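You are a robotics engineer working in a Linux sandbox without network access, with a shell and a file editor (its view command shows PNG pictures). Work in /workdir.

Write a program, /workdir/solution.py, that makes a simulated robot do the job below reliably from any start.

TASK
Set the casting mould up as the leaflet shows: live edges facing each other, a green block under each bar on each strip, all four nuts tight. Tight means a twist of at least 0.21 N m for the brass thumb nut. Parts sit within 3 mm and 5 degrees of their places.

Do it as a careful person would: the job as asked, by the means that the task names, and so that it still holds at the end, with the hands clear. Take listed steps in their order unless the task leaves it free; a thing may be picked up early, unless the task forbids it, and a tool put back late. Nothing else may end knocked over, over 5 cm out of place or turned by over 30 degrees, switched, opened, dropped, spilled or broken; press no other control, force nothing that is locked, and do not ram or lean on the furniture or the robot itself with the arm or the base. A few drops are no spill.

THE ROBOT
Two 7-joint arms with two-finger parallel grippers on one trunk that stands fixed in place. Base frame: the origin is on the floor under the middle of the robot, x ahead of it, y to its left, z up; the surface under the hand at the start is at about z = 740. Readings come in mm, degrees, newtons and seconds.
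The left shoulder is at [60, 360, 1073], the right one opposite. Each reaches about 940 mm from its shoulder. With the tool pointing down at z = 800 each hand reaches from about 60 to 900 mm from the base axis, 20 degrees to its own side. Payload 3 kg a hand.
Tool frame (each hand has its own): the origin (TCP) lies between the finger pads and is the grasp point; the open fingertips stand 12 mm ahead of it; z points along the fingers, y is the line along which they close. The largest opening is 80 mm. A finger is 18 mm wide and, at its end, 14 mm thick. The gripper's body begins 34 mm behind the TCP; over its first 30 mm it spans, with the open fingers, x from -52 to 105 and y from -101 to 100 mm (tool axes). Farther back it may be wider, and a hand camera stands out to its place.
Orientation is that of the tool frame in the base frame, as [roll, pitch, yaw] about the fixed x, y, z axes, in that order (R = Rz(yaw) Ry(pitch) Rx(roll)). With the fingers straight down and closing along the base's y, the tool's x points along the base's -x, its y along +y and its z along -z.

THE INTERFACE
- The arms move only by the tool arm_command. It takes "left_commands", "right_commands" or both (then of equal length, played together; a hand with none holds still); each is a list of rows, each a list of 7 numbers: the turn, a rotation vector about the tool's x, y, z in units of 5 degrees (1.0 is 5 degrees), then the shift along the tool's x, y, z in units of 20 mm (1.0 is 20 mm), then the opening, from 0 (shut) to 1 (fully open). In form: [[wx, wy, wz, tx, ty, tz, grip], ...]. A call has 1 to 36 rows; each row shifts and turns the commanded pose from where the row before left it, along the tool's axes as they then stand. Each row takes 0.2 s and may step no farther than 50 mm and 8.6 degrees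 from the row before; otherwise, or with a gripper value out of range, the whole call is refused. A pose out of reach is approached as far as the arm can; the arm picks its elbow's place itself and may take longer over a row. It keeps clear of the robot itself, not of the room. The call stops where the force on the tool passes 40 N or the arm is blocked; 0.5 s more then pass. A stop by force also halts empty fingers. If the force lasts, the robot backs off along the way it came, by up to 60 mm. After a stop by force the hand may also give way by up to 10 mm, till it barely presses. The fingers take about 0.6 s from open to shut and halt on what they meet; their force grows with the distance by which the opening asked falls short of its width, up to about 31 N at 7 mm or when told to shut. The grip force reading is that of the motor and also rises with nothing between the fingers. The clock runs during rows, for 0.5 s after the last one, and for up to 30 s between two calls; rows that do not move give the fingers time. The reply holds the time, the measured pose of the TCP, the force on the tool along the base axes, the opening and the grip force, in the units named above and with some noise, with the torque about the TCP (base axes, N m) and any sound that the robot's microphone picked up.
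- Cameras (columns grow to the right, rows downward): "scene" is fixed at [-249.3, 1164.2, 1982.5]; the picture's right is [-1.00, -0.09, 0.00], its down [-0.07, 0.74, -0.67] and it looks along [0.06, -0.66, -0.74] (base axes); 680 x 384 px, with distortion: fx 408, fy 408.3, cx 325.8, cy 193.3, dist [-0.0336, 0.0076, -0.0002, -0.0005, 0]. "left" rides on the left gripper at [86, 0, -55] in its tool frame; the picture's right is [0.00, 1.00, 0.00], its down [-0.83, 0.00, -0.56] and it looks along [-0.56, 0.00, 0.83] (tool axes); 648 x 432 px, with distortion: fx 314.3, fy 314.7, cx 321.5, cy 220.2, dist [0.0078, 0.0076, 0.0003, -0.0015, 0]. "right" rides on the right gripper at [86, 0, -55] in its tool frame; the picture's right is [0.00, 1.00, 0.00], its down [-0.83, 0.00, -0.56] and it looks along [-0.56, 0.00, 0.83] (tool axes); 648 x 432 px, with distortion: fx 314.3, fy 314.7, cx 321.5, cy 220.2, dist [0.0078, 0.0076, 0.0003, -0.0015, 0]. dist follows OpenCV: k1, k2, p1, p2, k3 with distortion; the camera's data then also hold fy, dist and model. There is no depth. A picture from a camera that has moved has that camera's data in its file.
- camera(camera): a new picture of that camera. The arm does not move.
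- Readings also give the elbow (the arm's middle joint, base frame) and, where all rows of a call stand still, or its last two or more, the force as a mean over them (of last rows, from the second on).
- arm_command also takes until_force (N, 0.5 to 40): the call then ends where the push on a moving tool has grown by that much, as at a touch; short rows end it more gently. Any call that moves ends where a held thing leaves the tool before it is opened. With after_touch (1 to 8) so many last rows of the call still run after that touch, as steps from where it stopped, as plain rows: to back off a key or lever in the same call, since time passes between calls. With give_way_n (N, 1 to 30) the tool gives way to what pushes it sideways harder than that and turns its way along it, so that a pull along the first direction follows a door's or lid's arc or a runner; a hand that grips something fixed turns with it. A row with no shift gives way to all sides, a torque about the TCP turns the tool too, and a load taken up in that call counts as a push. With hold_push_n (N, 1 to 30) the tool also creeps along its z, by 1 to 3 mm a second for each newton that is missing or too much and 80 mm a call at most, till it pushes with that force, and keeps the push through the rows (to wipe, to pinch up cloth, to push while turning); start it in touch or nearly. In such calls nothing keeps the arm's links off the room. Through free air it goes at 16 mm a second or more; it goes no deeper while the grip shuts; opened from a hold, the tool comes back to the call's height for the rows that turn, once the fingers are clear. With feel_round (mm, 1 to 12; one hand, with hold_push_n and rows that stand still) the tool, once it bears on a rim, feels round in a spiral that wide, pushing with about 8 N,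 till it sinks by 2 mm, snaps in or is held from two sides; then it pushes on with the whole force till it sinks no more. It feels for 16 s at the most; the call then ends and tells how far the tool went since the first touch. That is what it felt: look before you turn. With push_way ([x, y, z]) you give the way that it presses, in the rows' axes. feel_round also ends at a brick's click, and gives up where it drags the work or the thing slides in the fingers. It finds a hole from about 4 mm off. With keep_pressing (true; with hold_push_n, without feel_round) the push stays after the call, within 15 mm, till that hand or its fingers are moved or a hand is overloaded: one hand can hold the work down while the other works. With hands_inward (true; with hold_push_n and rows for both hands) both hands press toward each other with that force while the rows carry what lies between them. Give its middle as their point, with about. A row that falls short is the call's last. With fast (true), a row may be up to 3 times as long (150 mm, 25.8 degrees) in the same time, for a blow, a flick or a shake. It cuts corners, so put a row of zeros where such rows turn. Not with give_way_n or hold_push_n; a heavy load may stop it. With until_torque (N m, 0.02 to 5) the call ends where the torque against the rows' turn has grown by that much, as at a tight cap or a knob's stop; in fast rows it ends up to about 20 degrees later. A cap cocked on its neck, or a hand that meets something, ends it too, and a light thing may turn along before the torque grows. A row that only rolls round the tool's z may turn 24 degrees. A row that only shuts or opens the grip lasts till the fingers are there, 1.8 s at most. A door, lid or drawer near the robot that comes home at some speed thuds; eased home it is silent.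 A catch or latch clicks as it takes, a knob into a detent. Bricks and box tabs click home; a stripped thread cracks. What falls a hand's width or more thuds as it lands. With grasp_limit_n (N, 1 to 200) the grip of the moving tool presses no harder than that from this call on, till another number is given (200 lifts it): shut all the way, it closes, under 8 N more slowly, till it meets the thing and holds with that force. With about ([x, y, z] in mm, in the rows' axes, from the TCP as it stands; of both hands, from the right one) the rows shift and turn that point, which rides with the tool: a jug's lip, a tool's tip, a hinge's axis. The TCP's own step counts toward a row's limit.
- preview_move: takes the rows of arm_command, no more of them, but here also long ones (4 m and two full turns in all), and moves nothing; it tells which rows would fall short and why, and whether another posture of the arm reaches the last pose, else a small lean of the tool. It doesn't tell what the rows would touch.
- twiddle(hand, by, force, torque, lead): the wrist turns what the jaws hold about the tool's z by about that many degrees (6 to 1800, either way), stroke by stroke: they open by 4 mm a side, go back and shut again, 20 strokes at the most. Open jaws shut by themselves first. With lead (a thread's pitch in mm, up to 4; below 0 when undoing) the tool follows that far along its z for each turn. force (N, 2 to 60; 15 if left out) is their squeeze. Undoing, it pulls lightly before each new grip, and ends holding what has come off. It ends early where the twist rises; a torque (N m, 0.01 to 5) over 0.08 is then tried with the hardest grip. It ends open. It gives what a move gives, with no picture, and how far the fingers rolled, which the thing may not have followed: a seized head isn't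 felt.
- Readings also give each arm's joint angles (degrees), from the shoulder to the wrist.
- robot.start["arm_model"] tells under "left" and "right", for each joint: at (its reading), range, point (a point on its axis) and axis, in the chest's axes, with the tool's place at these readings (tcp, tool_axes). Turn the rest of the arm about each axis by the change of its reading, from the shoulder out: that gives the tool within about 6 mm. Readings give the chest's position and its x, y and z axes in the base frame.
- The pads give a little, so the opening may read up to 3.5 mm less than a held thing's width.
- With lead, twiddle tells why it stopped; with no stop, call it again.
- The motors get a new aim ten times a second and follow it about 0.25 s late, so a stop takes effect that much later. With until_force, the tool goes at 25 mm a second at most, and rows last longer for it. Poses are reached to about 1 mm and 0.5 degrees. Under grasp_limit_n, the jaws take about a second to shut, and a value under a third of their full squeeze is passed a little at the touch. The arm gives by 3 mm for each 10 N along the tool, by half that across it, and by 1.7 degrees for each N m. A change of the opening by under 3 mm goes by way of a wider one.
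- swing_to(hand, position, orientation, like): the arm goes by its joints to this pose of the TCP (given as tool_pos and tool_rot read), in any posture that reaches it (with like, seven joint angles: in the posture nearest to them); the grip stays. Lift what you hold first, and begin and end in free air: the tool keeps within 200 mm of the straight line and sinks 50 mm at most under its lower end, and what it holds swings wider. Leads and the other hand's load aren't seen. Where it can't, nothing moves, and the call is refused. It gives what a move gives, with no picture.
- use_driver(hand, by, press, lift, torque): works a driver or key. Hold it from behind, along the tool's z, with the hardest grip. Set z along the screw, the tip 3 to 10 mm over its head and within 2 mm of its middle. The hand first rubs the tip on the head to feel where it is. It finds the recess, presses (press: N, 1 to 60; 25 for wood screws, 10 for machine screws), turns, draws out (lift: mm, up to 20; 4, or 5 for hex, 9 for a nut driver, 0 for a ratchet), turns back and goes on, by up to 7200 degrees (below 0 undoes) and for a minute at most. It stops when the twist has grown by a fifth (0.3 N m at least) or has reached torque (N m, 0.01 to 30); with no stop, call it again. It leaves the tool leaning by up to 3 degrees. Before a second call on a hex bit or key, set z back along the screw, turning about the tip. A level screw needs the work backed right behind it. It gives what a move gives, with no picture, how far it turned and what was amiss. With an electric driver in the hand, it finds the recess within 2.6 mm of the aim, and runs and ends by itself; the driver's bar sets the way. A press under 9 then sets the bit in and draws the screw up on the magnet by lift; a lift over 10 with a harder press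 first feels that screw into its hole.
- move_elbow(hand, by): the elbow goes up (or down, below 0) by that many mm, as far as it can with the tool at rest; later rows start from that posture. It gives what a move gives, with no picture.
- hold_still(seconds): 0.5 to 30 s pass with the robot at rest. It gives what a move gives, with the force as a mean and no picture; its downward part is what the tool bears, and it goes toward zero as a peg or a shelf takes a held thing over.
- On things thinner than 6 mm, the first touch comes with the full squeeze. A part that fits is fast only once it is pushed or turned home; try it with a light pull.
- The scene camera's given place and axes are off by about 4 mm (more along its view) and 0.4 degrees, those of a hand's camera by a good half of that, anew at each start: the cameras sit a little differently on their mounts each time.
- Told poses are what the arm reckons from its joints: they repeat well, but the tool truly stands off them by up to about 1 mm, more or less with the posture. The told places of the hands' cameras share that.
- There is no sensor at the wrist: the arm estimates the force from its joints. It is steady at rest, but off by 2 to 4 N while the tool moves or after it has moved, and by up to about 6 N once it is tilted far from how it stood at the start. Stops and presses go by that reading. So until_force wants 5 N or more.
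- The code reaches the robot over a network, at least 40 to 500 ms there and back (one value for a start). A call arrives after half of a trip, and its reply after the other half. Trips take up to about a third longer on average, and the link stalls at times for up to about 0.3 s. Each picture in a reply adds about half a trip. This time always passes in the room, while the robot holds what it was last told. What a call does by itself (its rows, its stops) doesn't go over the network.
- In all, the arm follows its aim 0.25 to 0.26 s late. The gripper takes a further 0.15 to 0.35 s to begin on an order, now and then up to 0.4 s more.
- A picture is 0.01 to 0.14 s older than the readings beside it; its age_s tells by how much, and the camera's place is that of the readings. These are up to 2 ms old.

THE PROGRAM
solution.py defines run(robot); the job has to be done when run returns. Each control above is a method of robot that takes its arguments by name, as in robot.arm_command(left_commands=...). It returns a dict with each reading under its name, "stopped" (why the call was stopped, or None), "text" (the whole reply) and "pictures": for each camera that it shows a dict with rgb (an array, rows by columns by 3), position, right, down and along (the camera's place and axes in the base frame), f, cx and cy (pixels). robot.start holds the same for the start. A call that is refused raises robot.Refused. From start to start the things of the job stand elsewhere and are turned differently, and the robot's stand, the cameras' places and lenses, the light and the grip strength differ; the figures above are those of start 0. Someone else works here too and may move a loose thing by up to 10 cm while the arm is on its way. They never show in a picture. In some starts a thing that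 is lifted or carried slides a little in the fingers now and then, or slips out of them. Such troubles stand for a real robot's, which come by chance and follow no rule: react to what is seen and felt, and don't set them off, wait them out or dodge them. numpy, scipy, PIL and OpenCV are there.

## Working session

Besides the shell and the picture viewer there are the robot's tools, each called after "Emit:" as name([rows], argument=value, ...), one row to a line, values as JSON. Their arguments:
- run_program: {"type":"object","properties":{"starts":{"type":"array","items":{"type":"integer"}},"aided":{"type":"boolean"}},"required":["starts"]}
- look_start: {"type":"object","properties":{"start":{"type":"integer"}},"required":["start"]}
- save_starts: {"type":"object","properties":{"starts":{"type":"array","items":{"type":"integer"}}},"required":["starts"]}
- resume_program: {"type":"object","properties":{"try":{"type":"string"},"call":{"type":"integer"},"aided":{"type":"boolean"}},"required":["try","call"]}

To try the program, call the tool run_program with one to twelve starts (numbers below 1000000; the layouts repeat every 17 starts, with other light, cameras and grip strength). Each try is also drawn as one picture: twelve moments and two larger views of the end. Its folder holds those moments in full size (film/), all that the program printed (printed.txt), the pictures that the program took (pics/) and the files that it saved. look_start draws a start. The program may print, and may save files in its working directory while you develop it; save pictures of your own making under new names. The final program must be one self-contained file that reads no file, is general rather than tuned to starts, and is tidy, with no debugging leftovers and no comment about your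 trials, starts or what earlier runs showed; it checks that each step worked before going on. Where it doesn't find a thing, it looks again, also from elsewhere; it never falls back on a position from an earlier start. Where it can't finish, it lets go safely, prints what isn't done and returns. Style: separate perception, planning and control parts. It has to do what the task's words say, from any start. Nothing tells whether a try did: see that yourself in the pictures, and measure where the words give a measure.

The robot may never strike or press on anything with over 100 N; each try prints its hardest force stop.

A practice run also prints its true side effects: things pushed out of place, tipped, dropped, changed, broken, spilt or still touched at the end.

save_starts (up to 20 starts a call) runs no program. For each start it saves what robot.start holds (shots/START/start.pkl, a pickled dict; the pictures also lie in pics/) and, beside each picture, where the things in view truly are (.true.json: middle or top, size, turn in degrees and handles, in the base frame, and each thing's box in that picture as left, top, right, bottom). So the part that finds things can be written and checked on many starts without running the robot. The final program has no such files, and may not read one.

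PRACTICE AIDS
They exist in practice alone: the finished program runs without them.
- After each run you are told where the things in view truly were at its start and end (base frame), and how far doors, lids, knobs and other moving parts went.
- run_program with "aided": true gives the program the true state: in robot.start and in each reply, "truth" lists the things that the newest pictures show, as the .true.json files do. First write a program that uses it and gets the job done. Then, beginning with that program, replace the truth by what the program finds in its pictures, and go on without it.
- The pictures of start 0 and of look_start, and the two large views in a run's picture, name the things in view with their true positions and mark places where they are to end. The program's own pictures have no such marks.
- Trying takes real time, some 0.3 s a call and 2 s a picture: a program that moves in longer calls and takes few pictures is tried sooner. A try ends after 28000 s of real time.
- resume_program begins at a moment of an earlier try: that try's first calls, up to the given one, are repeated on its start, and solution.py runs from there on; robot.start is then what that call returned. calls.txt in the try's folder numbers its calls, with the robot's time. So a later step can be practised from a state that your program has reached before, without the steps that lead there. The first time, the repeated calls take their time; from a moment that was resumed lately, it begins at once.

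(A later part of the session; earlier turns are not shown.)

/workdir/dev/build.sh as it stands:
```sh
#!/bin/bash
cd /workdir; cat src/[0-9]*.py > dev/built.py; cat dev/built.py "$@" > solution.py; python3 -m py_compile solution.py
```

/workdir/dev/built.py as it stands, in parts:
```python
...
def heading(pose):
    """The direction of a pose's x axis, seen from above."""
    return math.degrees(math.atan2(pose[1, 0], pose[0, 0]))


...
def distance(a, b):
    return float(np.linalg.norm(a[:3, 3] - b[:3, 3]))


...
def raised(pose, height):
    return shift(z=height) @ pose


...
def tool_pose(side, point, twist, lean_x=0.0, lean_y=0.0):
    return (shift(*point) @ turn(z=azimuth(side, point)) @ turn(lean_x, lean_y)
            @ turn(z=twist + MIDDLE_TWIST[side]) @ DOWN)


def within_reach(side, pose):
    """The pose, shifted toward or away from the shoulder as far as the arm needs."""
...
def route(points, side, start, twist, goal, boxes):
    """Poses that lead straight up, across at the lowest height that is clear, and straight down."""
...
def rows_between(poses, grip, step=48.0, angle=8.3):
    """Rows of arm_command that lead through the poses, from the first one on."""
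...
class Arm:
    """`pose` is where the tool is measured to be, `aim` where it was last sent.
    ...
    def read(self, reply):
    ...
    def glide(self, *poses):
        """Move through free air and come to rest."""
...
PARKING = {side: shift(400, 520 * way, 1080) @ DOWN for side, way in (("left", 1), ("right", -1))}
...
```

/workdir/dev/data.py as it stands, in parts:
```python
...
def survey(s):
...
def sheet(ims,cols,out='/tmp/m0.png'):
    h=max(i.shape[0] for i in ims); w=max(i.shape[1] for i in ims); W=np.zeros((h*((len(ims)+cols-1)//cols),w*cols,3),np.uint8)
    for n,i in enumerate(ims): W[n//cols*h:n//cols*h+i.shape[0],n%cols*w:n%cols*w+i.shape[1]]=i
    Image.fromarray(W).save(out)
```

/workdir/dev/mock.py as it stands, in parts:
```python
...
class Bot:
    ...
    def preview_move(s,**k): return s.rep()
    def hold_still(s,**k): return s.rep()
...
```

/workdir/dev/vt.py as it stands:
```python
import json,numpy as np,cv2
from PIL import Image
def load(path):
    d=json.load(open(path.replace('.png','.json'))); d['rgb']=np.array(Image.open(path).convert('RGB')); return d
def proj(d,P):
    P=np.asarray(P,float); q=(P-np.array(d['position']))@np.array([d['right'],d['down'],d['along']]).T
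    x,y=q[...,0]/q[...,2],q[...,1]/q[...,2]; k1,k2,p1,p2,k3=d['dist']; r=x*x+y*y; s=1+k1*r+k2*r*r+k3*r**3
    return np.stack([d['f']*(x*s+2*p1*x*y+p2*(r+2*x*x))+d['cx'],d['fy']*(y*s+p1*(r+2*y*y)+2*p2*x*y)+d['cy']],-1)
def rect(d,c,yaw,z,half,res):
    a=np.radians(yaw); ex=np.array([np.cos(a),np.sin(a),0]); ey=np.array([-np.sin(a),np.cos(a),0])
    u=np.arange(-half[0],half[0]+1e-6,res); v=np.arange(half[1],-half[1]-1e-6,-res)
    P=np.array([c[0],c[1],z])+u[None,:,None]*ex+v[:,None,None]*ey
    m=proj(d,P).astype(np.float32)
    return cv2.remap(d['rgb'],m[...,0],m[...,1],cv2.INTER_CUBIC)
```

Emit:
run_program(starts=[6])

```text
start 6: the program ran to its end; ended at 16 s after 114 calls; force stops 0; side effects: none; picture: runs/027_start6/film.png
truly, at the start (base frame, mm): mould base middle [436.0, 73.0, 787.0], turned 158.0 degrees; long mould wall middle [450.0, 295.0, 770.0], turned 180.0 degrees; short mould wall middle [536.0, 532.0, 767.0], turned -86.0 degrees; red live-edge strip middle [477.0, -137.0, 761.0], turned -5.0 degrees; hold-down bar middle [490.0, -267.0, 755.0], turned -180.0 degrees; long mould wall middle [450.0, 355.0, 770.0], turned 0.0 degrees; yellow live-edge strip middle [514.0, -219.0, 761.0], turned -2.0 degrees; hold-down bar middle [506.0, -312.0, 755.0], turned -5.0 degrees; pressure block middle [315.0, -206.0, 760.0], turned -37.0 degrees; pressure block middle [281.0, -265.0, 751.0], turned 94.0 degrees; pressure block middle [369.0, -264.0, 760.0], turned 142.0 degrees; pressure block middle [335.0, -160.0, 760.0], turned -72.0 degrees; brass thumb nut middle [624.0, 459.0, 747.0], turned 124.0 degrees; brass thumb nut middle [406.0, 256.0, 751.0], turned -85.0 degrees; wall parts board middle [450.0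, 385.0, 748.0], turned -90.0 degrees; pink polishing cloth middle [697.0, -252.0, 765.0], its own corners [[726.0, -351.0, 747.0], [639.0, -310.0, 747.0], [641.0, -159.0, 751.0], [721.0, -192.0, 745.0]], 30% lying open
truly, at the end (base frame, mm): mould base middle [436.0, 73.0, 787.0], turned 158.0 degrees; long mould wall middle [450.0, 295.0, 770.0], turned 180.0 degrees; short mould wall middle [536.0, 532.0, 767.0], turned -86.0 degrees; red live-edge strip middle [477.0, -137.0, 761.0], turned -5.0 degrees; hold-down bar middle [490.0, -267.0, 755.0], turned -180.0 degrees; long mould wall middle [450.0, 355.0, 770.0], turned 0.0 degrees; yellow live-edge strip middle [514.0, -219.0, 761.0], turned -2.0 degrees; hold-down bar middle [506.0, -312.0, 755.0], turned -5.0 degrees; pressure block middle [315.0, -206.0, 760.0], turned -37.0 degrees; pressure block middle [281.0, -265.0, 751.0], turned 94.0 degrees; pressure block middle [369.0, -264.0, 760.0], turned 142.0 degrees; pressure block middle [335.0, -160.0, 760.0], turned -72.0 degrees; brass thumb nut middle [624.0, 459.0, 747.0], turned 124.0 degrees; brass thumb nut middle [406.0, 256.0, 751.0], turned -85.0 degrees; wall parts board middle [450.0, 385.0, 748.0], turned -90.0 degrees; orange t-shirt middle [653.0, 633.0, 771.0], its own corners (two of the hem, then the upper outer ends) [[621.0, 623.0, 747.0], [649.0, 617.0, 741.0], [715.0, 549.0, 741.0], [629.0, 732.0, 742.0]], the middle of its top edge [700.0, 660.0, 742.0], 21% lying open
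eft 20 30 0 0 820 fails at r 130 W 160 joint 4 at its end (1 is at the shoulder
left 20 30 0 0 900 fails at r 130 W 165 joint 2, 4 at its end (1 is at the shoul
left 20 30 0 90 820 fails at r 130 W 160 joint 4 at its end (1 is at the shoulder
left 20 30 0 90 900 fails at r 130 W 165 joint 2, 4 at its end (1 is at the shoul
left -30 15 -15 0 756 fails at r 160 W 166 joint 4 at its end (1 is at the shoulder
left -30 15 15 0 756 fails at r 170 W 175 joint 4 at its end (1 is at the shoulder
left 20 15 -15 0 756 fails at r 160 W 166 joint 4 at its end (1 is at the shoulder
left 20 15 15 0 756 fails at r 170 W 175 the arm would meet the robot's body
right [  7.3 -19.7  -7.7 159.6  -4.4  39.9 -41.9]
right -60 0 0 -120 756 fails at r 240 W 188 the arm would meet the robot's body
right -60 15 0 -120 756 fails at r 200 W 193 the arm would meet the robot's body
right -60 30 0 -120 756 fails at r 210 W 255 the arm would meet the robot's body
right -30 0 0 -120 756 fails at r 200 W 157 the arm would meet the robot's body
right -30 15 0 -120 756 fails at r 180 W 176 the arm would meet the robot's body
right -30 30 0 -120 756 fails at r 160 W 209 the arm would meet the robot's body
right 0 0 0 -120 756 fails at r 190 W 150 the arm would meet the robot's body
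right 0 15 0 -120 756 fails at r 180 W 176 the arm would meet the robot's body
right 0 30 0 -120 756 fails at r 160 W 209 joint 4 at its end (1 is at the shoulder
right 30 0 0 -120 756 fails at r 190 W 150 the arm would meet the robot's body
right 30 15 0 -120 756 fails at r 170 W 168 the arm would meet the robot's body
right 30 30 0 -120 756 fails at r 150 W 201 the arm would meet the robot's body
right -30 0 0 -90 820 fails at r 240 W 159 joint 4 at its end (1 is at the shoulder
right -30 0 0 90 820 fails at r 240 W 159 joint 4 at its end (1 is at the shoulder
right -30 15 0 0 820 fails at r 190 W 161 joint 4 at its end (1 is at the shoulder
right -30 30 0 -90 820 fails at r 130 W 160 joint 4 at its end (1 is at the shoulder
right -30 30 0 90 820 fails at r 130 W 160 joint 4 at its end (1 is at the shoulder
right 20 0 0 0 820 fails at r 240 W 159 joint 4 at its end (1 is at the shoulder
right 20 15 0 -90 820 fails at r 190 W 161 joint 4 at its end (1 is at the shoulder
right 20 15 0 90 820 fails at r 190 W 161 joint 4 at its end (1 is at the shoulder
right 20 30 0 0 820 fails at r 130 W 160 joint 2, 4 at its end (1 is at the shoul
right -30 15 -15 0 756 fails at r 170 W 175 joint 4 at its end (1 is at the shoulder
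```

```bash
cd /workdir && grep '^left' runs/027_start6/printed.txt | sed 's/fails at //; s/the arm would meet the robot.s body/BODY/; s/ at its end.*//' | awk '{printf "%s | ", $0; if(NR%3==0) print ""}' | sed 's/left //g'; grep -n 'PREVIEW\|^\[72[0-9]\|^\[73[0-5]' runs/026_start6/printed.txt | cut -c1-220 | head
```

```text
[  7.3 -19.7  -7.9 159.6  -4.   39.8 -42.1] | -60 0 0 -120 756 r 150 W 126 BODY | -60 0 0 -40 756 r 200 W 157 BODY | 
-60 0 0 40 756 r 210 W 164 BODY | -60 0 0 120 756 r 200 W 157 BODY | -60 15 0 -120 756 r 290 W 275 BODY | 
-60 15 0 -40 756 r 180 W 176 BODY | -60 15 0 40 756 r 290 W 275 BODY | -60 15 0 120 756 r 200 W 193 BODY | 
-60 30 0 -120 756 r 300 W 340 BODY | -60 30 0 -40 756 r 180 W 227 BODY | -60 30 0 40 756 r 290 W 331 BODY | 
-60 30 0 120 756 r 210 W 255 BODY | -30 0 0 -120 756 r 150 W 126 BODY | -30 0 0 -40 756 r 200 W 157 joint 4, 6 | 
-30 0 0 40 756 r 210 W 164 BODY | -30 0 0 120 756 r 200 W 157 BODY | -30 15 0 -120 756 r 180 W 176 joint 4, 7 | 
-30 15 0 -40 756 r 180 W 176 BODY | -30 15 0 40 756 r 180 W 176 BODY | -30 15 0 120 756 r 180 W 176 BODY | 
-30 30 0 -120 756 r 150 W 201 BODY | -30 30 0 -40 756 r 160 W 209 joint 4 | -30 30 0 40 756 r 150 W 201 BODY | 
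-30 30 0 120 756 r 160 W 209 BODY | 0 0 0 -120 756 r 150 W 126 BODY | 0 0 0 -40 756 r 200 W 157 joint 4, 6 | 
0 0 0 40 756 r 200 W 157 joint 4, 6 | 0 0 0 120 756 r 190 W 150 BODY | 0 15 0 -120 756 r 180 W 176 joint 4, 7 | 
0 15 0 -40 756 r 180 W 176 BODY | 0 15 0 40 756 r 170 W 168 BODY | 0 15 0 120 756 r 180 W 176 BODY | 
0 30 0 -120 756 r 120 W 175 joint 4, 7 | 0 30 0 -40 756 r 150 W 201 BODY | 0 30 0 40 756 r 160 W 209 joint 4 | 
0 30 0 120 756 r 160 W 209 joint 4 | 30 0 0 -120 756 r 150 W 126 BODY | 30 0 0 -40 756 r 200 W 157 joint 4, 6 | 
30 0 0 40 756 r 200 W 157 joint 4, 6 | 30 0 0 120 756 r 190 W 150 BODY | 30 15 0 -120 756 r 180 W 176 joint 4, 7 | 
30 15 0 -40 756 r 180 W 176 BODY | 30 15 0 40 756 r 170 W 168 BODY | 30 15 0 120 756 r 170 W 168 BODY | 
30 30 0 -120 756 r 120 W 175 joint 4, 7 | 30 30 0 -40 756 r 150 W 201 BODY | 30 30 0 40 756 r 150 W 201 BODY | 
30 30 0 120 756 r 150 W 201 BODY | -30 0 0 -90 820 r 240 W 159 joint 4 | -30 0 0 -90 900 r 250 W 166 joint 4 | 
-30 0 0 0 820 r 240 W 159 joint 4 | -30 0 0 0 900 r 250 W 166 joint 4 | -30 0 0 90 820 r 240 W 159 joint 4 | 
-30 0 0 90 900 r 250 W 166 joint 4 | -30 15 0 -90 820 r 200 W 171 joint 4 | -30 15 0 -90 900 r 190 W 166 joint 2, 4 | 
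-30 15 0 0 820 r 190 W 161 joint 4 | -30 15 0 0 900 r 190 W 166 joint 2, 4 | -30 15 0 90 820 r 200 W 171 joint 4 | 
-30 15 0 90 900 r 190 W 166 joint 2, 4 | -30 30 0 -90 820 r 130 W 160 joint 4 | -30 30 0 -90 900 r 130 W 165 joint 2, 4 | 
-30 30 0 0 820 r 140 W 170 BODY | -30 30 0 0 900 r 130 W 165 joint 2, 4 | -30 30 0 90 820 r 130 W 160 joint 4 | 
-30 30 0 90 900 r 130 W 165 joint 2, 4 | 20 0 0 -90 820 r 240 W 159 joint 4 | 20 0 0 -90 900 r 250 W 166 joint 4 | 
20 0 0 0 820 r 240 W 159 joint 4 | 20 0 0 0 900 r 250 W 166 joint 4 | 20 0 0 90 820 r 240 W 159 joint 4 | 
20 0 0 90 900 r 250 W 166 joint 4 | 20 15 0 -90 820 r 200 W 171 joint 4 | 20 15 0 -90 900 r 190 W 166 joint 2, 4 | 
20 15 0 0 820 r 190 W 161 joint 4 | 20 15 0 0 900 r 190 W 166 joint 2, 4 | 20 15 0 90 820 r 190 W 161 joint 4 | 
20 15 0 90 900 r 190 W 166 joint 2, 4 | 20 30 0 -90 820 r 130 W 160 joint 4 | 20 30 0 -90 900 r 130 W 165 joint 2, 4 | 
20 30 0 0 820 r 130 W 160 joint 4 | 20 30 0 0 900 r 130 W 165 joint 2, 4 | 20 30 0 90 820 r 130 W 160 joint 4 | 
20 30 0 90 900 r 130 W 165 joint 2, 4 | -30 15 -15 0 756 r 160 W 166 joint 4 | -30 15 15 0 756 r 170 W 175 joint 4 | 
20 15 -15 0 756 r 160 W 166 joint 4 | 20 15 15 0 756 r 170 W 175 BODY | 305:[720|1102]   roll 30 tw -113/-110 z 831.9 w 28.1 F [-1.5  2.   1.9] Tz 0.20 
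306:[722|1108]   roll 30 tw 82/79 z 831.3 w 26.4 F [-4.6  1.9  4.7] Tz 0.10 
307:[723|1109]   roll 30 tw 52/50 z 831.3 w 28.1 F [0.3 1.6 2.1] Tz 0.09 
308:[725|1112] plan nut [274.  438.6 747.8] h45.0 t2.4 left c23 hold[1.6 0.  8.3] p15 tw[47.3 -0.6 15. ] -> STAGE [564.  184.  747.5]
309:[729|1122] PREVIEW left hand would fall short: row 6 (row 6: the arm would meet the robot's body; short by 42.0 mm and 11.0 degrees; another posture of the arm reaches the last pose)
311:[731|1124] plan nut [274.  438.6 747.8] h45.0 t2.4 left c23 hold[1.6 0.  8.3] p15 tw[25.   5.1 14.1] -> STAGE [564.  184.  747.5]
312:[735|1130] PREVIEW left hand would fall short: row 5 (row 5: the arm would meet the robot's body; short by 43.0 mm and 11.0 degrees; another posture of the arm reaches the last pose)
334:[801|1285] PREVIEW left hand would fall short: row 2 (row 2: the arm would meet the robot's body; short by 38.0 mm and 9.0 degrees; another posture of the arm reaches the last pose)
```

```bash
cd /workdir/dev && python - <<'E'
import pickle,numpy as np
np.set_printoptions(precision=0,suppress=True,linewidth=200)
F,J=pickle.load(open('/workdir/runs/026_start6/fits.pkl','rb'))
for n,h,p,r,j in J:
    if 722<=n<=738 or 793<=n<=803: print(n,h,np.array(p),np.array(r),np.array(j))
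print()
for run in ('026_start6','026_start0','026_start13','026_start10'):
    F,J=pickle.load(open(f'/workdir/runs/{run}/fits.pkl','rb'))
    for h in ('left','right'):
        A=np.array([j for n,hh,p,r,j in J if hh==h]); print(run,h,'j3 pct',np.percentile(A[:,2],[0,5,25,50,75,95,100]),'j1',np.percentile(A[:,0],[0,5,50,95,100]))
E
grep -h 'PREVIEW\|SWING\|SHORT' /workdir/runs/02[3-6]*/printed.txt | cut -c1-200
```

```text
722 left [414. 165. 831.] [-180.   -0. -172.] [ 43.   7. -13. 155.   5.  18.  34.]
723 left [414. 165. 831.] [180.  -0. 159.] [ 39.   7.  -9. 155.   3.  19.   5.]
724 left [414. 164. 831.] [180.  -0. 158.] [ 39.   7.  -9. 155.   3.  19.   5.]
725 left [414. 164. 882.] [180.   0. 158.] [ 38.  -3. -10. 155.  -1.  27.   8.]
727 left [290. 464. 829.] [180.  14.  60.] [  34.  -25.  -79.  172.  -38.   33. -125.]
730 left [290. 464. 829.] [180.  14.  60.] [  34.  -25.  -79.  172.  -38.   33. -125.]
731 left [290. 465. 878.] [180.  14.  60.] [  20.  -39.  -64.  172.  -38.   49. -123.]
733 left [290. 465. 828.] [180.  14.  60.] [  34.  -24.  -78.  172.  -37.   33. -126.]
736 left [290. 465. 828.] [180.  14.  60.] [  34.  -24.  -78.  172.  -37.   33. -126.]
737 left [290. 465. 879.] [180.  14.  60.] [  20.  -39.  -63.  172.  -38.   49. -123.]
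793 right [458. -19. 833.] [180.   0. -32.] [ 15.  22.  24. 132. -18.  29. -95.]
794 right [458. -19. 833.] [180.   0. -31.] [ 15.  22.  24. 132. -18.  29. -95.]
795 right [458. -19. 883.] [180.   0. -32.] [ 12.  15.  28. 133. -12.  35. -99.]
797 right [ 398. -519. 1082.] [-180.   -0.  180.] [-32. -32.   6. 148.   3.  64. -28.]
799 left [288. 465. 828.] [180.  14.  60.] [  27.  -19.  -68.  174.  -25.   29. -134.]
802 left [288. 465. 828.] [180.  14.  60.] [  27.  -19.  -68.  174.  -25.   29. -134.]
803 left [287. 465. 879.] [180.  14.  60.] [  14.  -34.  -56.  173.  -30.   46. -128.]

026_start6 left j3 pct [-138.  -56.  -15.    1.   27.   51.  140.] j1 [-131.  -26.   15.   60.  150.]
026_start6 right j3 pct [-18. -10.  18.  34.  49.  69. 129.] j1 [-143.  -40.    3.   56.   63.]
026_start0 left j3 pct [-20.  -2.  13.  17.  33.  57.  60.] j1 [-53. -38.   6.  23.  34.]
026_start0 right j3 pct [-34. -32. -26. -10.   5.  26.  35.] j1 [-24. -12.  31.  60.  69.]
026_start13 left j3 pct [-46. -33. -14.  -3.  10.  31.  38.] j1 [-12.  -6.  22.  65.  69.]
026_start13 right j3 pct [-43. -32. -17.  -2.  17.  29. 130.] j1 [-145.    2.   34.   69.   73.]
026_start10 left j3 pct [-14.  -8.   5.  17.  28.  35.  35.] j1 [-35. -16.   7.  18.  26.]
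026_start10 right j3 pct [-22.   3.  12.  18.  25.  34.  58.] j1 [-22.  -5.  20.  34.  44.]
[277|523] SWING right [1.5, -28.9, -23.8, 147.1, -13.2, 60.4, -13.2]
[320|618] SWING left [-7.6, -27.3, -15.4, 147.0, -8.2, 59.7, -16.9]
[263|419] SWING right [1.6, -28.9, -23.8, 146.9, -13.0, 60.5, -13.2]
[432|597] SWING left [0.6, -4.0, 17.9, 124.8, 1.6, 58.9, 17.5]
[630|922] SWING right [1.8, -28.7, -24.2, 146.8, -13.1, 60.7, -13.2]
[729|1122] PREVIEW left hand would fall short: row 6 (row 6: the arm would meet the robot's body; short by 42.0 mm and 11.0 degrees; another posture of the arm reaches the last pose)
[735|1130] PREVIEW left hand would fall short: row 5 (row 5: the arm would meet the robot's body; short by 43.0 mm and 11.0 degrees; another posture of the arm reaches the last pose)
[750|1158] SWING left [1.9, -30.7, 14.1, 149.7, 8.0, 60.6, 10.2]
[759|1178] SWING right [1.5, -28.9, -24.0, 146.9, -12.9, 60.5, -13.2]
[801|1285] PREVIEW left hand would fall short: row 2 (row 2: the arm would meet the robot's body; short by 38.0 mm and 9.0 degrees; another posture of the arm reaches the last pose)
```

```bash
cd /workdir/dev && cat > reach_exp.py <<'E'

def run(robot):
    a=Arm(robot,'left'); none=np.zeros((0,3))
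    def go(P): a.glide(*route(none,'left',a.aim,a.twist,P,a.boxes))
    def elbow(by):
        t=robot.hold_still(seconds=0.5)['t']
        try:
            r=robot.move_elbow(hand='left',by=by); a.read(r); print('  elbow',by,a.joints,r['left_elbow'],'dt %.1f'%(r['t']-t),'moved %.1f'%distance(a.aim,a.pose),r['text'][:130].replace('\n','|'))
        except robot.Refused as e: print('  refused',str(e)[:200])
    def prev(P): print('  preview',robot.preview_move(left_commands=rows_between([a.aim,P],1.0,400,60))['text'][:150])
    for tw,x,y in ((47,274,439),(-100,274,439),(100,262,300)):
        go(tool_pose('left',(414,164,1000),0)); 
        a.read(robot.swing_to(hand='left',position=[414,164,960],orientation=[180,0,158],like=[38,-3,-10,155,-1,27,8])); a.aim=a.pose
        g=tool_pose('left',(x,y,800),tw,0,15)
        go(within_reach('left',raised(g,62))); print(tw,a.joints)
        prev(raised(g,-44)); elbow(100); prev(raised(g,-44)); elbow(100)
        a.glide(raised(a.aim,30)); print('  after',a.joints)
    go(tool_pose('left',(600,200,900),60)); print(a.joints); elbow(100)
    go(tool_pose('left',(500,-100,900),-60)); print(a.joints); elbow(100)
    go(PARKING['left']); print(a.joints); elbow(100)
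E
./build.sh dev/reach_exp.py
```

```text
(no output)
```

Emit:
run_program(starts=[6])

```text
start 6: the program crashed; ended at 51 s after 34 calls; force stops 0; side effects: none; picture: runs/028_start6/film.png
truly, at the start (base frame, mm): mould base middle [436.0, 73.0, 787.0], turned 158.0 degrees; long mould wall middle [450.0, 295.0, 770.0], turned 180.0 degrees; short mould wall middle [536.0, 532.0, 767.0], turned -86.0 degrees; red live-edge strip middle [477.0, -137.0, 761.0], turned -5.0 degrees; hold-down bar middle [490.0, -267.0, 755.0], turned -180.0 degrees; long mould wall middle [450.0, 355.0, 770.0], turned 0.0 degrees; yellow live-edge strip middle [514.0, -219.0, 761.0], turned -2.0 degrees; hold-down bar middle [506.0, -312.0, 755.0], turned -5.0 degrees; pressure block middle [315.0, -206.0, 760.0], turned -37.0 degrees; pressure block middle [281.0, -265.0, 751.0], turned 94.0 degrees; pressure block middle [369.0, -264.0, 760.0], turned 142.0 degrees; pressure block middle [335.0, -160.0, 760.0], turned -72.0 degrees; brass thumb nut middle [624.0, 459.0, 747.0], turned 124.0 degrees; brass thumb nut middle [406.0, 256.0, 751.0], turned -85.0 degrees; wall parts board middle [450.0, 385.0, 748.0], turned -90.0 degrees; pink polishing cloth middle [697.0, -252.0, 765.0], its own corners [[726.0, -351.0, 747.0], [639.0, -310.0, 747.0], [641.0, -159.0, 751.0], [721.0, -192.0, 745.0]], 30% lying open
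truly, at the end (base frame, mm): mould base middle [436.0, 73.0, 787.0], turned 158.0 degrees; long mould wall middle [450.0, 295.0, 770.0], turned 180.0 degrees; short mould wall middle [536.0, 532.0, 767.0], turned -86.0 degrees; red live-edge strip middle [477.0, -137.0, 761.0], turned -5.0 degrees; hold-down bar middle [490.0, -267.0, 755.0], turned -180.0 degrees; long mould wall middle [450.0, 355.0, 770.0], turned 0.0 degrees; yellow live-edge strip middle [514.0, -219.0, 761.0], turned -2.0 degrees; hold-down bar middle [506.0, -312.0, 755.0], turned -5.0 degrees; pressure block middle [315.0, -206.0, 760.0], turned -37.0 degrees; pressure block middle [281.0, -265.0, 751.0], turned 94.0 degrees; pressure block middle [369.0, -264.0, 760.0], turned 142.0 degrees; pressure block middle [335.0, -160.0, 760.0], turned -72.0 degrees; brass thumb nut middle [624.0, 459.0, 747.0], turned 124.0 degrees; brass thumb nut middle [406.0, 256.0, 751.0], turned -85.0 degrees; timber parts board middle [450.0, -225.0, 744.0], turned -90.0 degrees; mould leaflet middle [751.0, 131.0, 873.0], turned -89.0 degrees
  -60.3  173.4  -40.9   49.5 -117.2]
  preview left hand would fall short: row 1 (row 1: the arm would meet the robot's body; short by 49.0 mm and 0.0 degrees; another posture of the arm reaches th
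  elbow 100 [  24.2  -31.9  -58.1  173.6  -38.9   48.5 -118.5] [-30.1, 477.1, 1364.0] dt 1.0 moved 0.7 t: 26.4|left_tool_pos: [279.1, 441.0, 862.5]|left_tool_rot: [-171.3, 12.2, 56.1]|left_force: [0.4, 1.3, 2.2]|left_torque: [-0.03, 
  preview left hand would fall short: row 1 (row 1: the arm would meet the robot's body; short by 49.0 mm and 0.0 degrees; another posture of the arm reaches th
  elbow 100 [  24.2  -31.9  -58.1  173.6  -39.    48.5 -118.5] [-30.1, 477.1, 1364.0] dt 0.8 moved 0.8 t: 28.3|left_tool_pos: [279.1, 441.0, 862.6]|left_tool_rot: [-171.4, 12.2, 56.1]|left_force: [0.7, 1.5, 1.4]|left_torque: [-0.1, -
  after [  20.5  -40.1  -52.7  173.   -37.3   57.6 -118.2]
100 [-27.2 -30.6  56.9 173.7  37.5  47.2  29.3]
  preview every row is in reach
  elbow 100 [-27.2 -30.6  56.9 173.7  37.5  47.1  29.3] [-17.0, 243.0, 1367.9] dt 0.8 moved 0.9 t: 39.2|left_tool_pos: [285.1, 293.5, 861.3]|left_tool_rot: [167.7, -8.3, -140.8]|left_force: [-0.4, -0.3, 1.9]|left_torque: [0.05
  preview every row is in reach
  elbow 100 [-27.2 -30.5  56.9 173.7  37.5  47.1  29.3] [-17.0, 243.0, 1367.9] dt 0.8 moved 0.9 t: 41.1|left_tool_pos: [285.1, 293.5, 861.3]|left_tool_rot: [167.7, -8.3, -140.8]|left_force: [-0.4, -0.4, 2.1]|left_torque: [0.06
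  after [-23.4 -38.8  51.6 173.1  36.1  56.2  29. ]
[-35.2  26.9  52.7 123.  -31.   44.   36.1]
  elbow 100 [-19.5  20.3  36.3 124.  -18.2  40.6  27.6] [239.0, 370.8, 1346.0] dt 1.2 moved 1.1 t: 46.9|left_tool_pos: [599.6, 199.0, 900.2]|left_tool_rot: [-179.8, 0.2, 178.6]|left_force: [-1.0, -0.9, 1.0]|left_torque: [0.05,
Traceback (most recent call last):
  File "solution.py", line 2304, in run
    go(tool_pose('left',(500,-100,900),-60)); print(a.joints); elbow(100)
    ~~^^^^^^^^^^^^^^^^^^^^^^^^^^^^^^^^^^^^^^
  File "solution.py", line 2289, in go
    def go(P): a.glide(*route(none,'left',a.aim,a.twist,P,a.boxes))
               ~~~~~~~^^^^^^^^^^^^^^^^^^^^^^^^^^^^^^^^^^^^^^^^^^^^^
  File "solution.py", line 1658, in glide
    raise Trouble(f"the {self.side} arm fell short")
<run_path>.Trouble: the left arm fell short
```

```bash
cd /workdir && head -8 runs/028_start6/printed.txt | cut -c1-200; python - <<'E'
import pickle,glob
s=pickle.load(open(sorted(glob.glob('/workdir/shots/*/start.pkl'))[0],'rb'))
for j in s['arm_model']['left']['joints'] if 'joints' in s['arm_model']['left'] else s['arm_model']['left'].items(): print(j)
print({k:v for k,v in s['arm_model']['left'].items() if k!='joints'})
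E
```

```text
47 [ 22.3 -29.6 -55.  173.6 -36.2  46.7  26.4]
  preview left hand would fall short: row 1 (row 1: the arm would meet the robot's body; short by 44.0 mm and 0.0 degrees; another posture of the arm reaches th
  elbow 100 [ 22.3 -29.6 -55.  173.6 -36.2  46.7  26.4] [-21.0, 465.9, 1371.0] dt 0.8 moved 0.9 t: 10.4|left_tool_pos: [281.3, 441.6, 862.0]|left_tool_rot: [179.4, -14.8, -158.1]|left_force: [-0.4, 0.
  preview left hand would fall short: row 1 (row 1: the arm would meet the robot's body; short by 44.0 mm and 0.0 degrees; another posture of the arm reaches th
  elbow 100 [ 22.3 -29.6 -55.  173.6 -36.2  46.7  26.4] [-21.0, 465.9, 1371.0] dt 0.9 moved 0.9 t: 12.4|left_tool_pos: [281.3, 441.6, 862.0]|left_tool_rot: [179.4, -14.8, -158.1]|left_force: [-0.5, 0.
  after [ 18.8 -37.7 -49.9 173.  -34.9  55.6  26.8]
-100 [  25.7  -33.2  -60.3  173.4  -40.9   49.5 -117.2]
  preview left hand would fall short: row 1 (row 1: the arm would meet the robot's body; short by 49.0 mm and 0.0 degrees; another posture of the arm reaches th
('at', [5.15, -1.87, 0.16, 115.74, -0.01, 66.15, 5.29])
('range', [[-164.0, 164.0], [-99.0, 99.0], [-164.0, 164.0], [6.0, 174.0], [-164.0, 164.0], [-33.0, 179.0], [-209.0, 119.0]])
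('point', [[60.0, 360.0, 0.0], [60.0, 360.0, 0.0], [49.8, 360.9, 315.8], [131.9, 353.3, 318.5], [514.7, 317.7, 238.5], [514.7, 317.7, 238.5], [602.3, 309.6, 131.5]])
('axis', [[0.0, 0.0, -1.0], [0.0897, 0.996, 0.0], [0.0324, -0.0029, -0.9995], [0.0926, 0.9957, 0.0001], [-0.9105, 0.0846, 0.4047], [0.0926, 0.9957, 0.0003], [0.0003, -0.0003, 1.0]])
('slides', [False, False, False, False, False, False, False])
('tcp', [602.3, 309.6, 31.5])
('tool_axes', [[-1.0, 0.0004, 0.0003], [0.0004, 1.0, 0.0003], [-0.0003, 0.0003, -1.0]])
{'at': [5.15, -1.87, 0.16, 115.74, -0.01, 66.15, 5.29], 'range': [[-164.0, 164.0], [-99.0, 99.0], [-164.0, 164.0], [6.0, 174.0], [-164.0, 164.0], [-33.0, 179.0], [-209.0, 119.0]], 'point': [[60.0, 360.0, 0.0], [60.0, 360.0, 0.0], [49.8, 360.9, 315.8], [131.9, 353.3, 318.5], [514.7, 317.7, 238.5], [514.7, 317.7, 238.5], [602.3, 309.6, 131.5]], 'axis': [[0.0, 0.0, -1.0], [0.0897, 0.996, 0.0], [0.0324, -0.0029, -0.9995], [0.0926, 0.9957, 0.0001], [-0.9105, 0.0846, 0.4047], [0.0926, 0.9957, 0.0003], [0.0003, -0.0003, 1.0]], 'slides': [False, False, False, False, False, False, False], 'tcp': [602.3, 309.6, 31.5], 'tool_axes': [[-1.0, 0.0004, 0.0003], [0.0004, 1.0, 0.0003], [-0.0003, 0.0003, -1.0]]}
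```

```bash
cd /workdir && for r in runs/019_* runs/02[0-6]_*; do grep -n 'left the tool\|not in the fingers\|slid too far' $r/printed.txt | grep -v '^[0-9]*:the' | head -4 | while IFS=: read n rest; do echo "$r: $(sed -n "1,${n}p" $r/printed.txt | grep '\] plan' | tail -1 | cut -c1-60) || $(sed -n "1,${n}p" $r/printed.txt | grep 'take' | tail -1 | cut -c1-12) -> ${rest:0:50} || $(sed -n "$n,\$p" $r/printed.txt | grep 'search' | head -1 | cut -c1-90)"; done; done 2>/dev/null | head -40
```

```text
runs/019_start2: [76|106] plan yellow strip [ 639.  -281.1  760.4] h179.9 t0. ||  -> [83|117] STOP stopped in row 9 (right hand): the h || 
runs/019_start9: [263|358] plan block [546.2 -48.1 759.2] h0.1 t10.3 left c9  ||  -> a block is not in the fingers as it should be || 
runs/019_start9: [287|390] plan block [551.9 -55.  758.9] h-44.7 t2.3 left c5 ||  -> a block is not in the fingers as it should be || 
runs/019_start9: [309|422] plan block [553.  -48.7 759.2] h179.4 t2.4 left c5 ||  -> a block is not in the fingers as it should be || 
runs/019_start9: [355|490] plan block [544.8 -48.3 759.4] h-91.7 t2.1 left c5 ||  -> a block is not in the fingers as it should be || 
runs/022_start12: [152|205] plan short wall [275.4 205.7 761. ] h74.9 t0.0 rig ||  -> [183|250] STOP stopped in row 4 (right hand): the  || 
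runs/022_start5: [590|1054] plan nut [477.4 166.  819.6] h-0.0 t3.4 left c4 h ||  -> [604|1079] STOP stopped in row 3 (left hand): the  || 
runs/022_start8: [647|1212] plan nut [434.7  87.5 819.7] h-0.0 t2.7 left c5 h ||  -> [652|1226] STOP stopped in row 3 (left hand): the  || 
runs/022_start8: [647|1212] plan nut [434.7  87.5 819.7] h-0.0 t2.7 left c5 h ||  -> lifting a nut failed: stopped in row 3 (left hand) || 
runs/026_start10: [101|179]   take right [-22.5   0.2  10.4] planned [-22.     || [101|179]    -> a red strip is not in the fingers as it should be || 
runs/026_start10: [122|214]   take right [-21.7   0.2  10.4] planned [-22.     || [122|214]    -> a red strip is not in the fingers as it should be || 
runs/026_start10: [145|250]   take right [-21.8   0.2  10.1] planned [-22.     || [145|250]    -> a red strip is not in the fingers as it should be || 
runs/026_start10: [166|283]   take right [-22.1   0.2  10.4] planned [-22.     || [166|283]    -> a red strip is not in the fingers as it should be || 
runs/026_start13: [184|259]   take left [ 0.9 -0.  24.2] planned [ 0.  0. 23.] || [184|259]    -> [187|263] STOP stopped in row 12 (left hand): the  || [199|277]  search short wall ['[531.5 339.8 759.4] h3.4 t101.9 r-90 s0.81 ERR[-0.5 -0.2  0
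runs/026_start6: [132|193]   take left [21.1  2.7 14.3] planned [22.   2.7 14 || [132|193]    -> a red strip is not in the fingers as it should be || [148|207]  search red strip ['[415.5  47.2 769.3] h172.4 t3.0 r0 s0.78 ERR[ 0.5  0.2 -0.7]
runs/026_start6: [132|193]   take left [21.1  2.7 14.3] planned [22.   2.7 14 || [132|193]    -> [137|196] STOP stopped in row 1 (left hand): the h || [148|207]  search red strip ['[415.5  47.2 769.3] h172.4 t3.0 r0 s0.78 ERR[ 0.5  0.2 -0.7]
runs/026_start6: [254|353]   take left [-0.4 -0.  22.1] planned [ 0.  0. 23.] || [254|353]    -> [257|357] STOP stopped in row 9 (left hand): the h || [269|370]  search short wall ['[536.9 475.5 771.6] h88.4 t5.1 r0 s0.78 ERR[ 0.9 -0.5 -1.4]
```

Emit:
look_start(start=4)

```text
t: 0.0
left_tool_pos: [510.5, 247.1, 1039.8]
left_tool_rot: [-180.0, -0.1, -179.9]
left_force: [0.0, 0.0, 0.0]
left_torque: [0.0, 0.0, 0.0]
left_width: 79.9
left_grasp_force: 0.1
left_joint angles: [6.6, -12.1, 7.3, 137.0, 1.9, 55.2, 12.6]
left_elbow: [71.9, 348.1, 1399.0]
right_tool_pos: [507.3, -202.8, 1093.5]
right_tool_rot: [180.0, 0.0, -179.8]
right_force: [0.0, 0.0, 0.0]
right_torque: [0.0, 0.0, 0.0]
right_width: 79.9
right_grasp_force: 0.0
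right_joint angles: [11.7, -13.7, 7.2, 130.3, 1.9, 63.3, 17.7]
right_elbow: [62.9, -348.9, 1399.0]
chest position: [0.1, -0.2, 1073.1]
chest axes: [[1.0, 0.0004, 0.0], [-0.0004, 1.0, 0.0], [0.0, 0.0, 1.0]]
pictures: runs/029_start4/pics/000_scene.png, runs/029_start4/pics/000_right.png, runs/029_start4/pics/000_left.png
```

View /workdir/runs/029_start4/pics/000_scene.png

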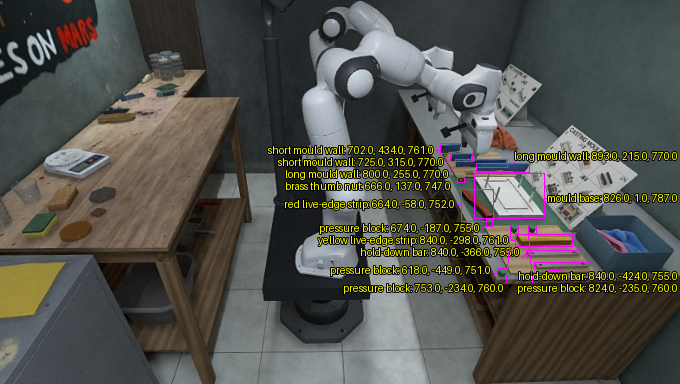

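```bash
cd /workdir/dev && cat show.py; ls /tmp/known*.pkl | wc -l; python - <<'E'
from data import *
vs,m,T=survey(4)
for k,P,t in T: print(k,P[:3,3].round(),round(heading(P)),t)
sheet([v.pixels for v in vs[:8]][1:7],2)
E
```

```text
import sys,pickle
from data import *
cal=pickle.load(open('/workdir/dev/cal.pkl','rb'))
def prep(s):
    vs,m,T=survey(s)
    for h in m: m[h].correction=cal[s][h]; m[h].calibrated=True
    return vs,T,pickle.load(open(f'/tmp/known{s}.pkl','rb'))
if __name__=='__main__':
    ims=[]
    for a in sys.argv[1:]:
        s,k,half=a.split(':'); vs,T,known=prep(int(s)); half=int(half)
        ts=[P for kk,P,_ in T if kk==k]; ks=[P for kk,P in known if kk==k]
        P=max(ts,key=lambda P:min(distance(P,Q) for Q in ks))
        print(a,P[:3,3],heading(P),[Q[:3,3].round() for Q in ks])
        for v in (showing(vs[:8],P[:3,3],3)*3)[:3]:
            ims.append(cv2.resize(overlay(v,[(k,Q) for Q in ks],3,(P[:3,3],half)),(480,480)))
    sheet(ims,3)
16
base [826.   1. 758.] -90 0
long wall [893. 215. 770.] 179 0
short wall [725. 315. 770.] -180 0
red strip [664. -58. 752.] -76 0
bar [ 840. -366.  755.] -180 0
long wall [800. 255. 770.] 0 0
short wall [702. 434. 761.] 8 0
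yellow strip [ 840. -298.  761.] -180 0
bar [ 840. -424.  755.] -180 0
block [ 674. -187.  755.] 127 28
block [ 824. -235.  760.] 117 0
block [ 753. -234.  760.] -85 0
block [ 618. -449.  751.] 21 0
nut [666. 137. 747.] -131 0
nut [723. 368. 756.] -87 0
nut [843. 292. 756.] 74 0
nut [659. 379. 756.] 15 0
```

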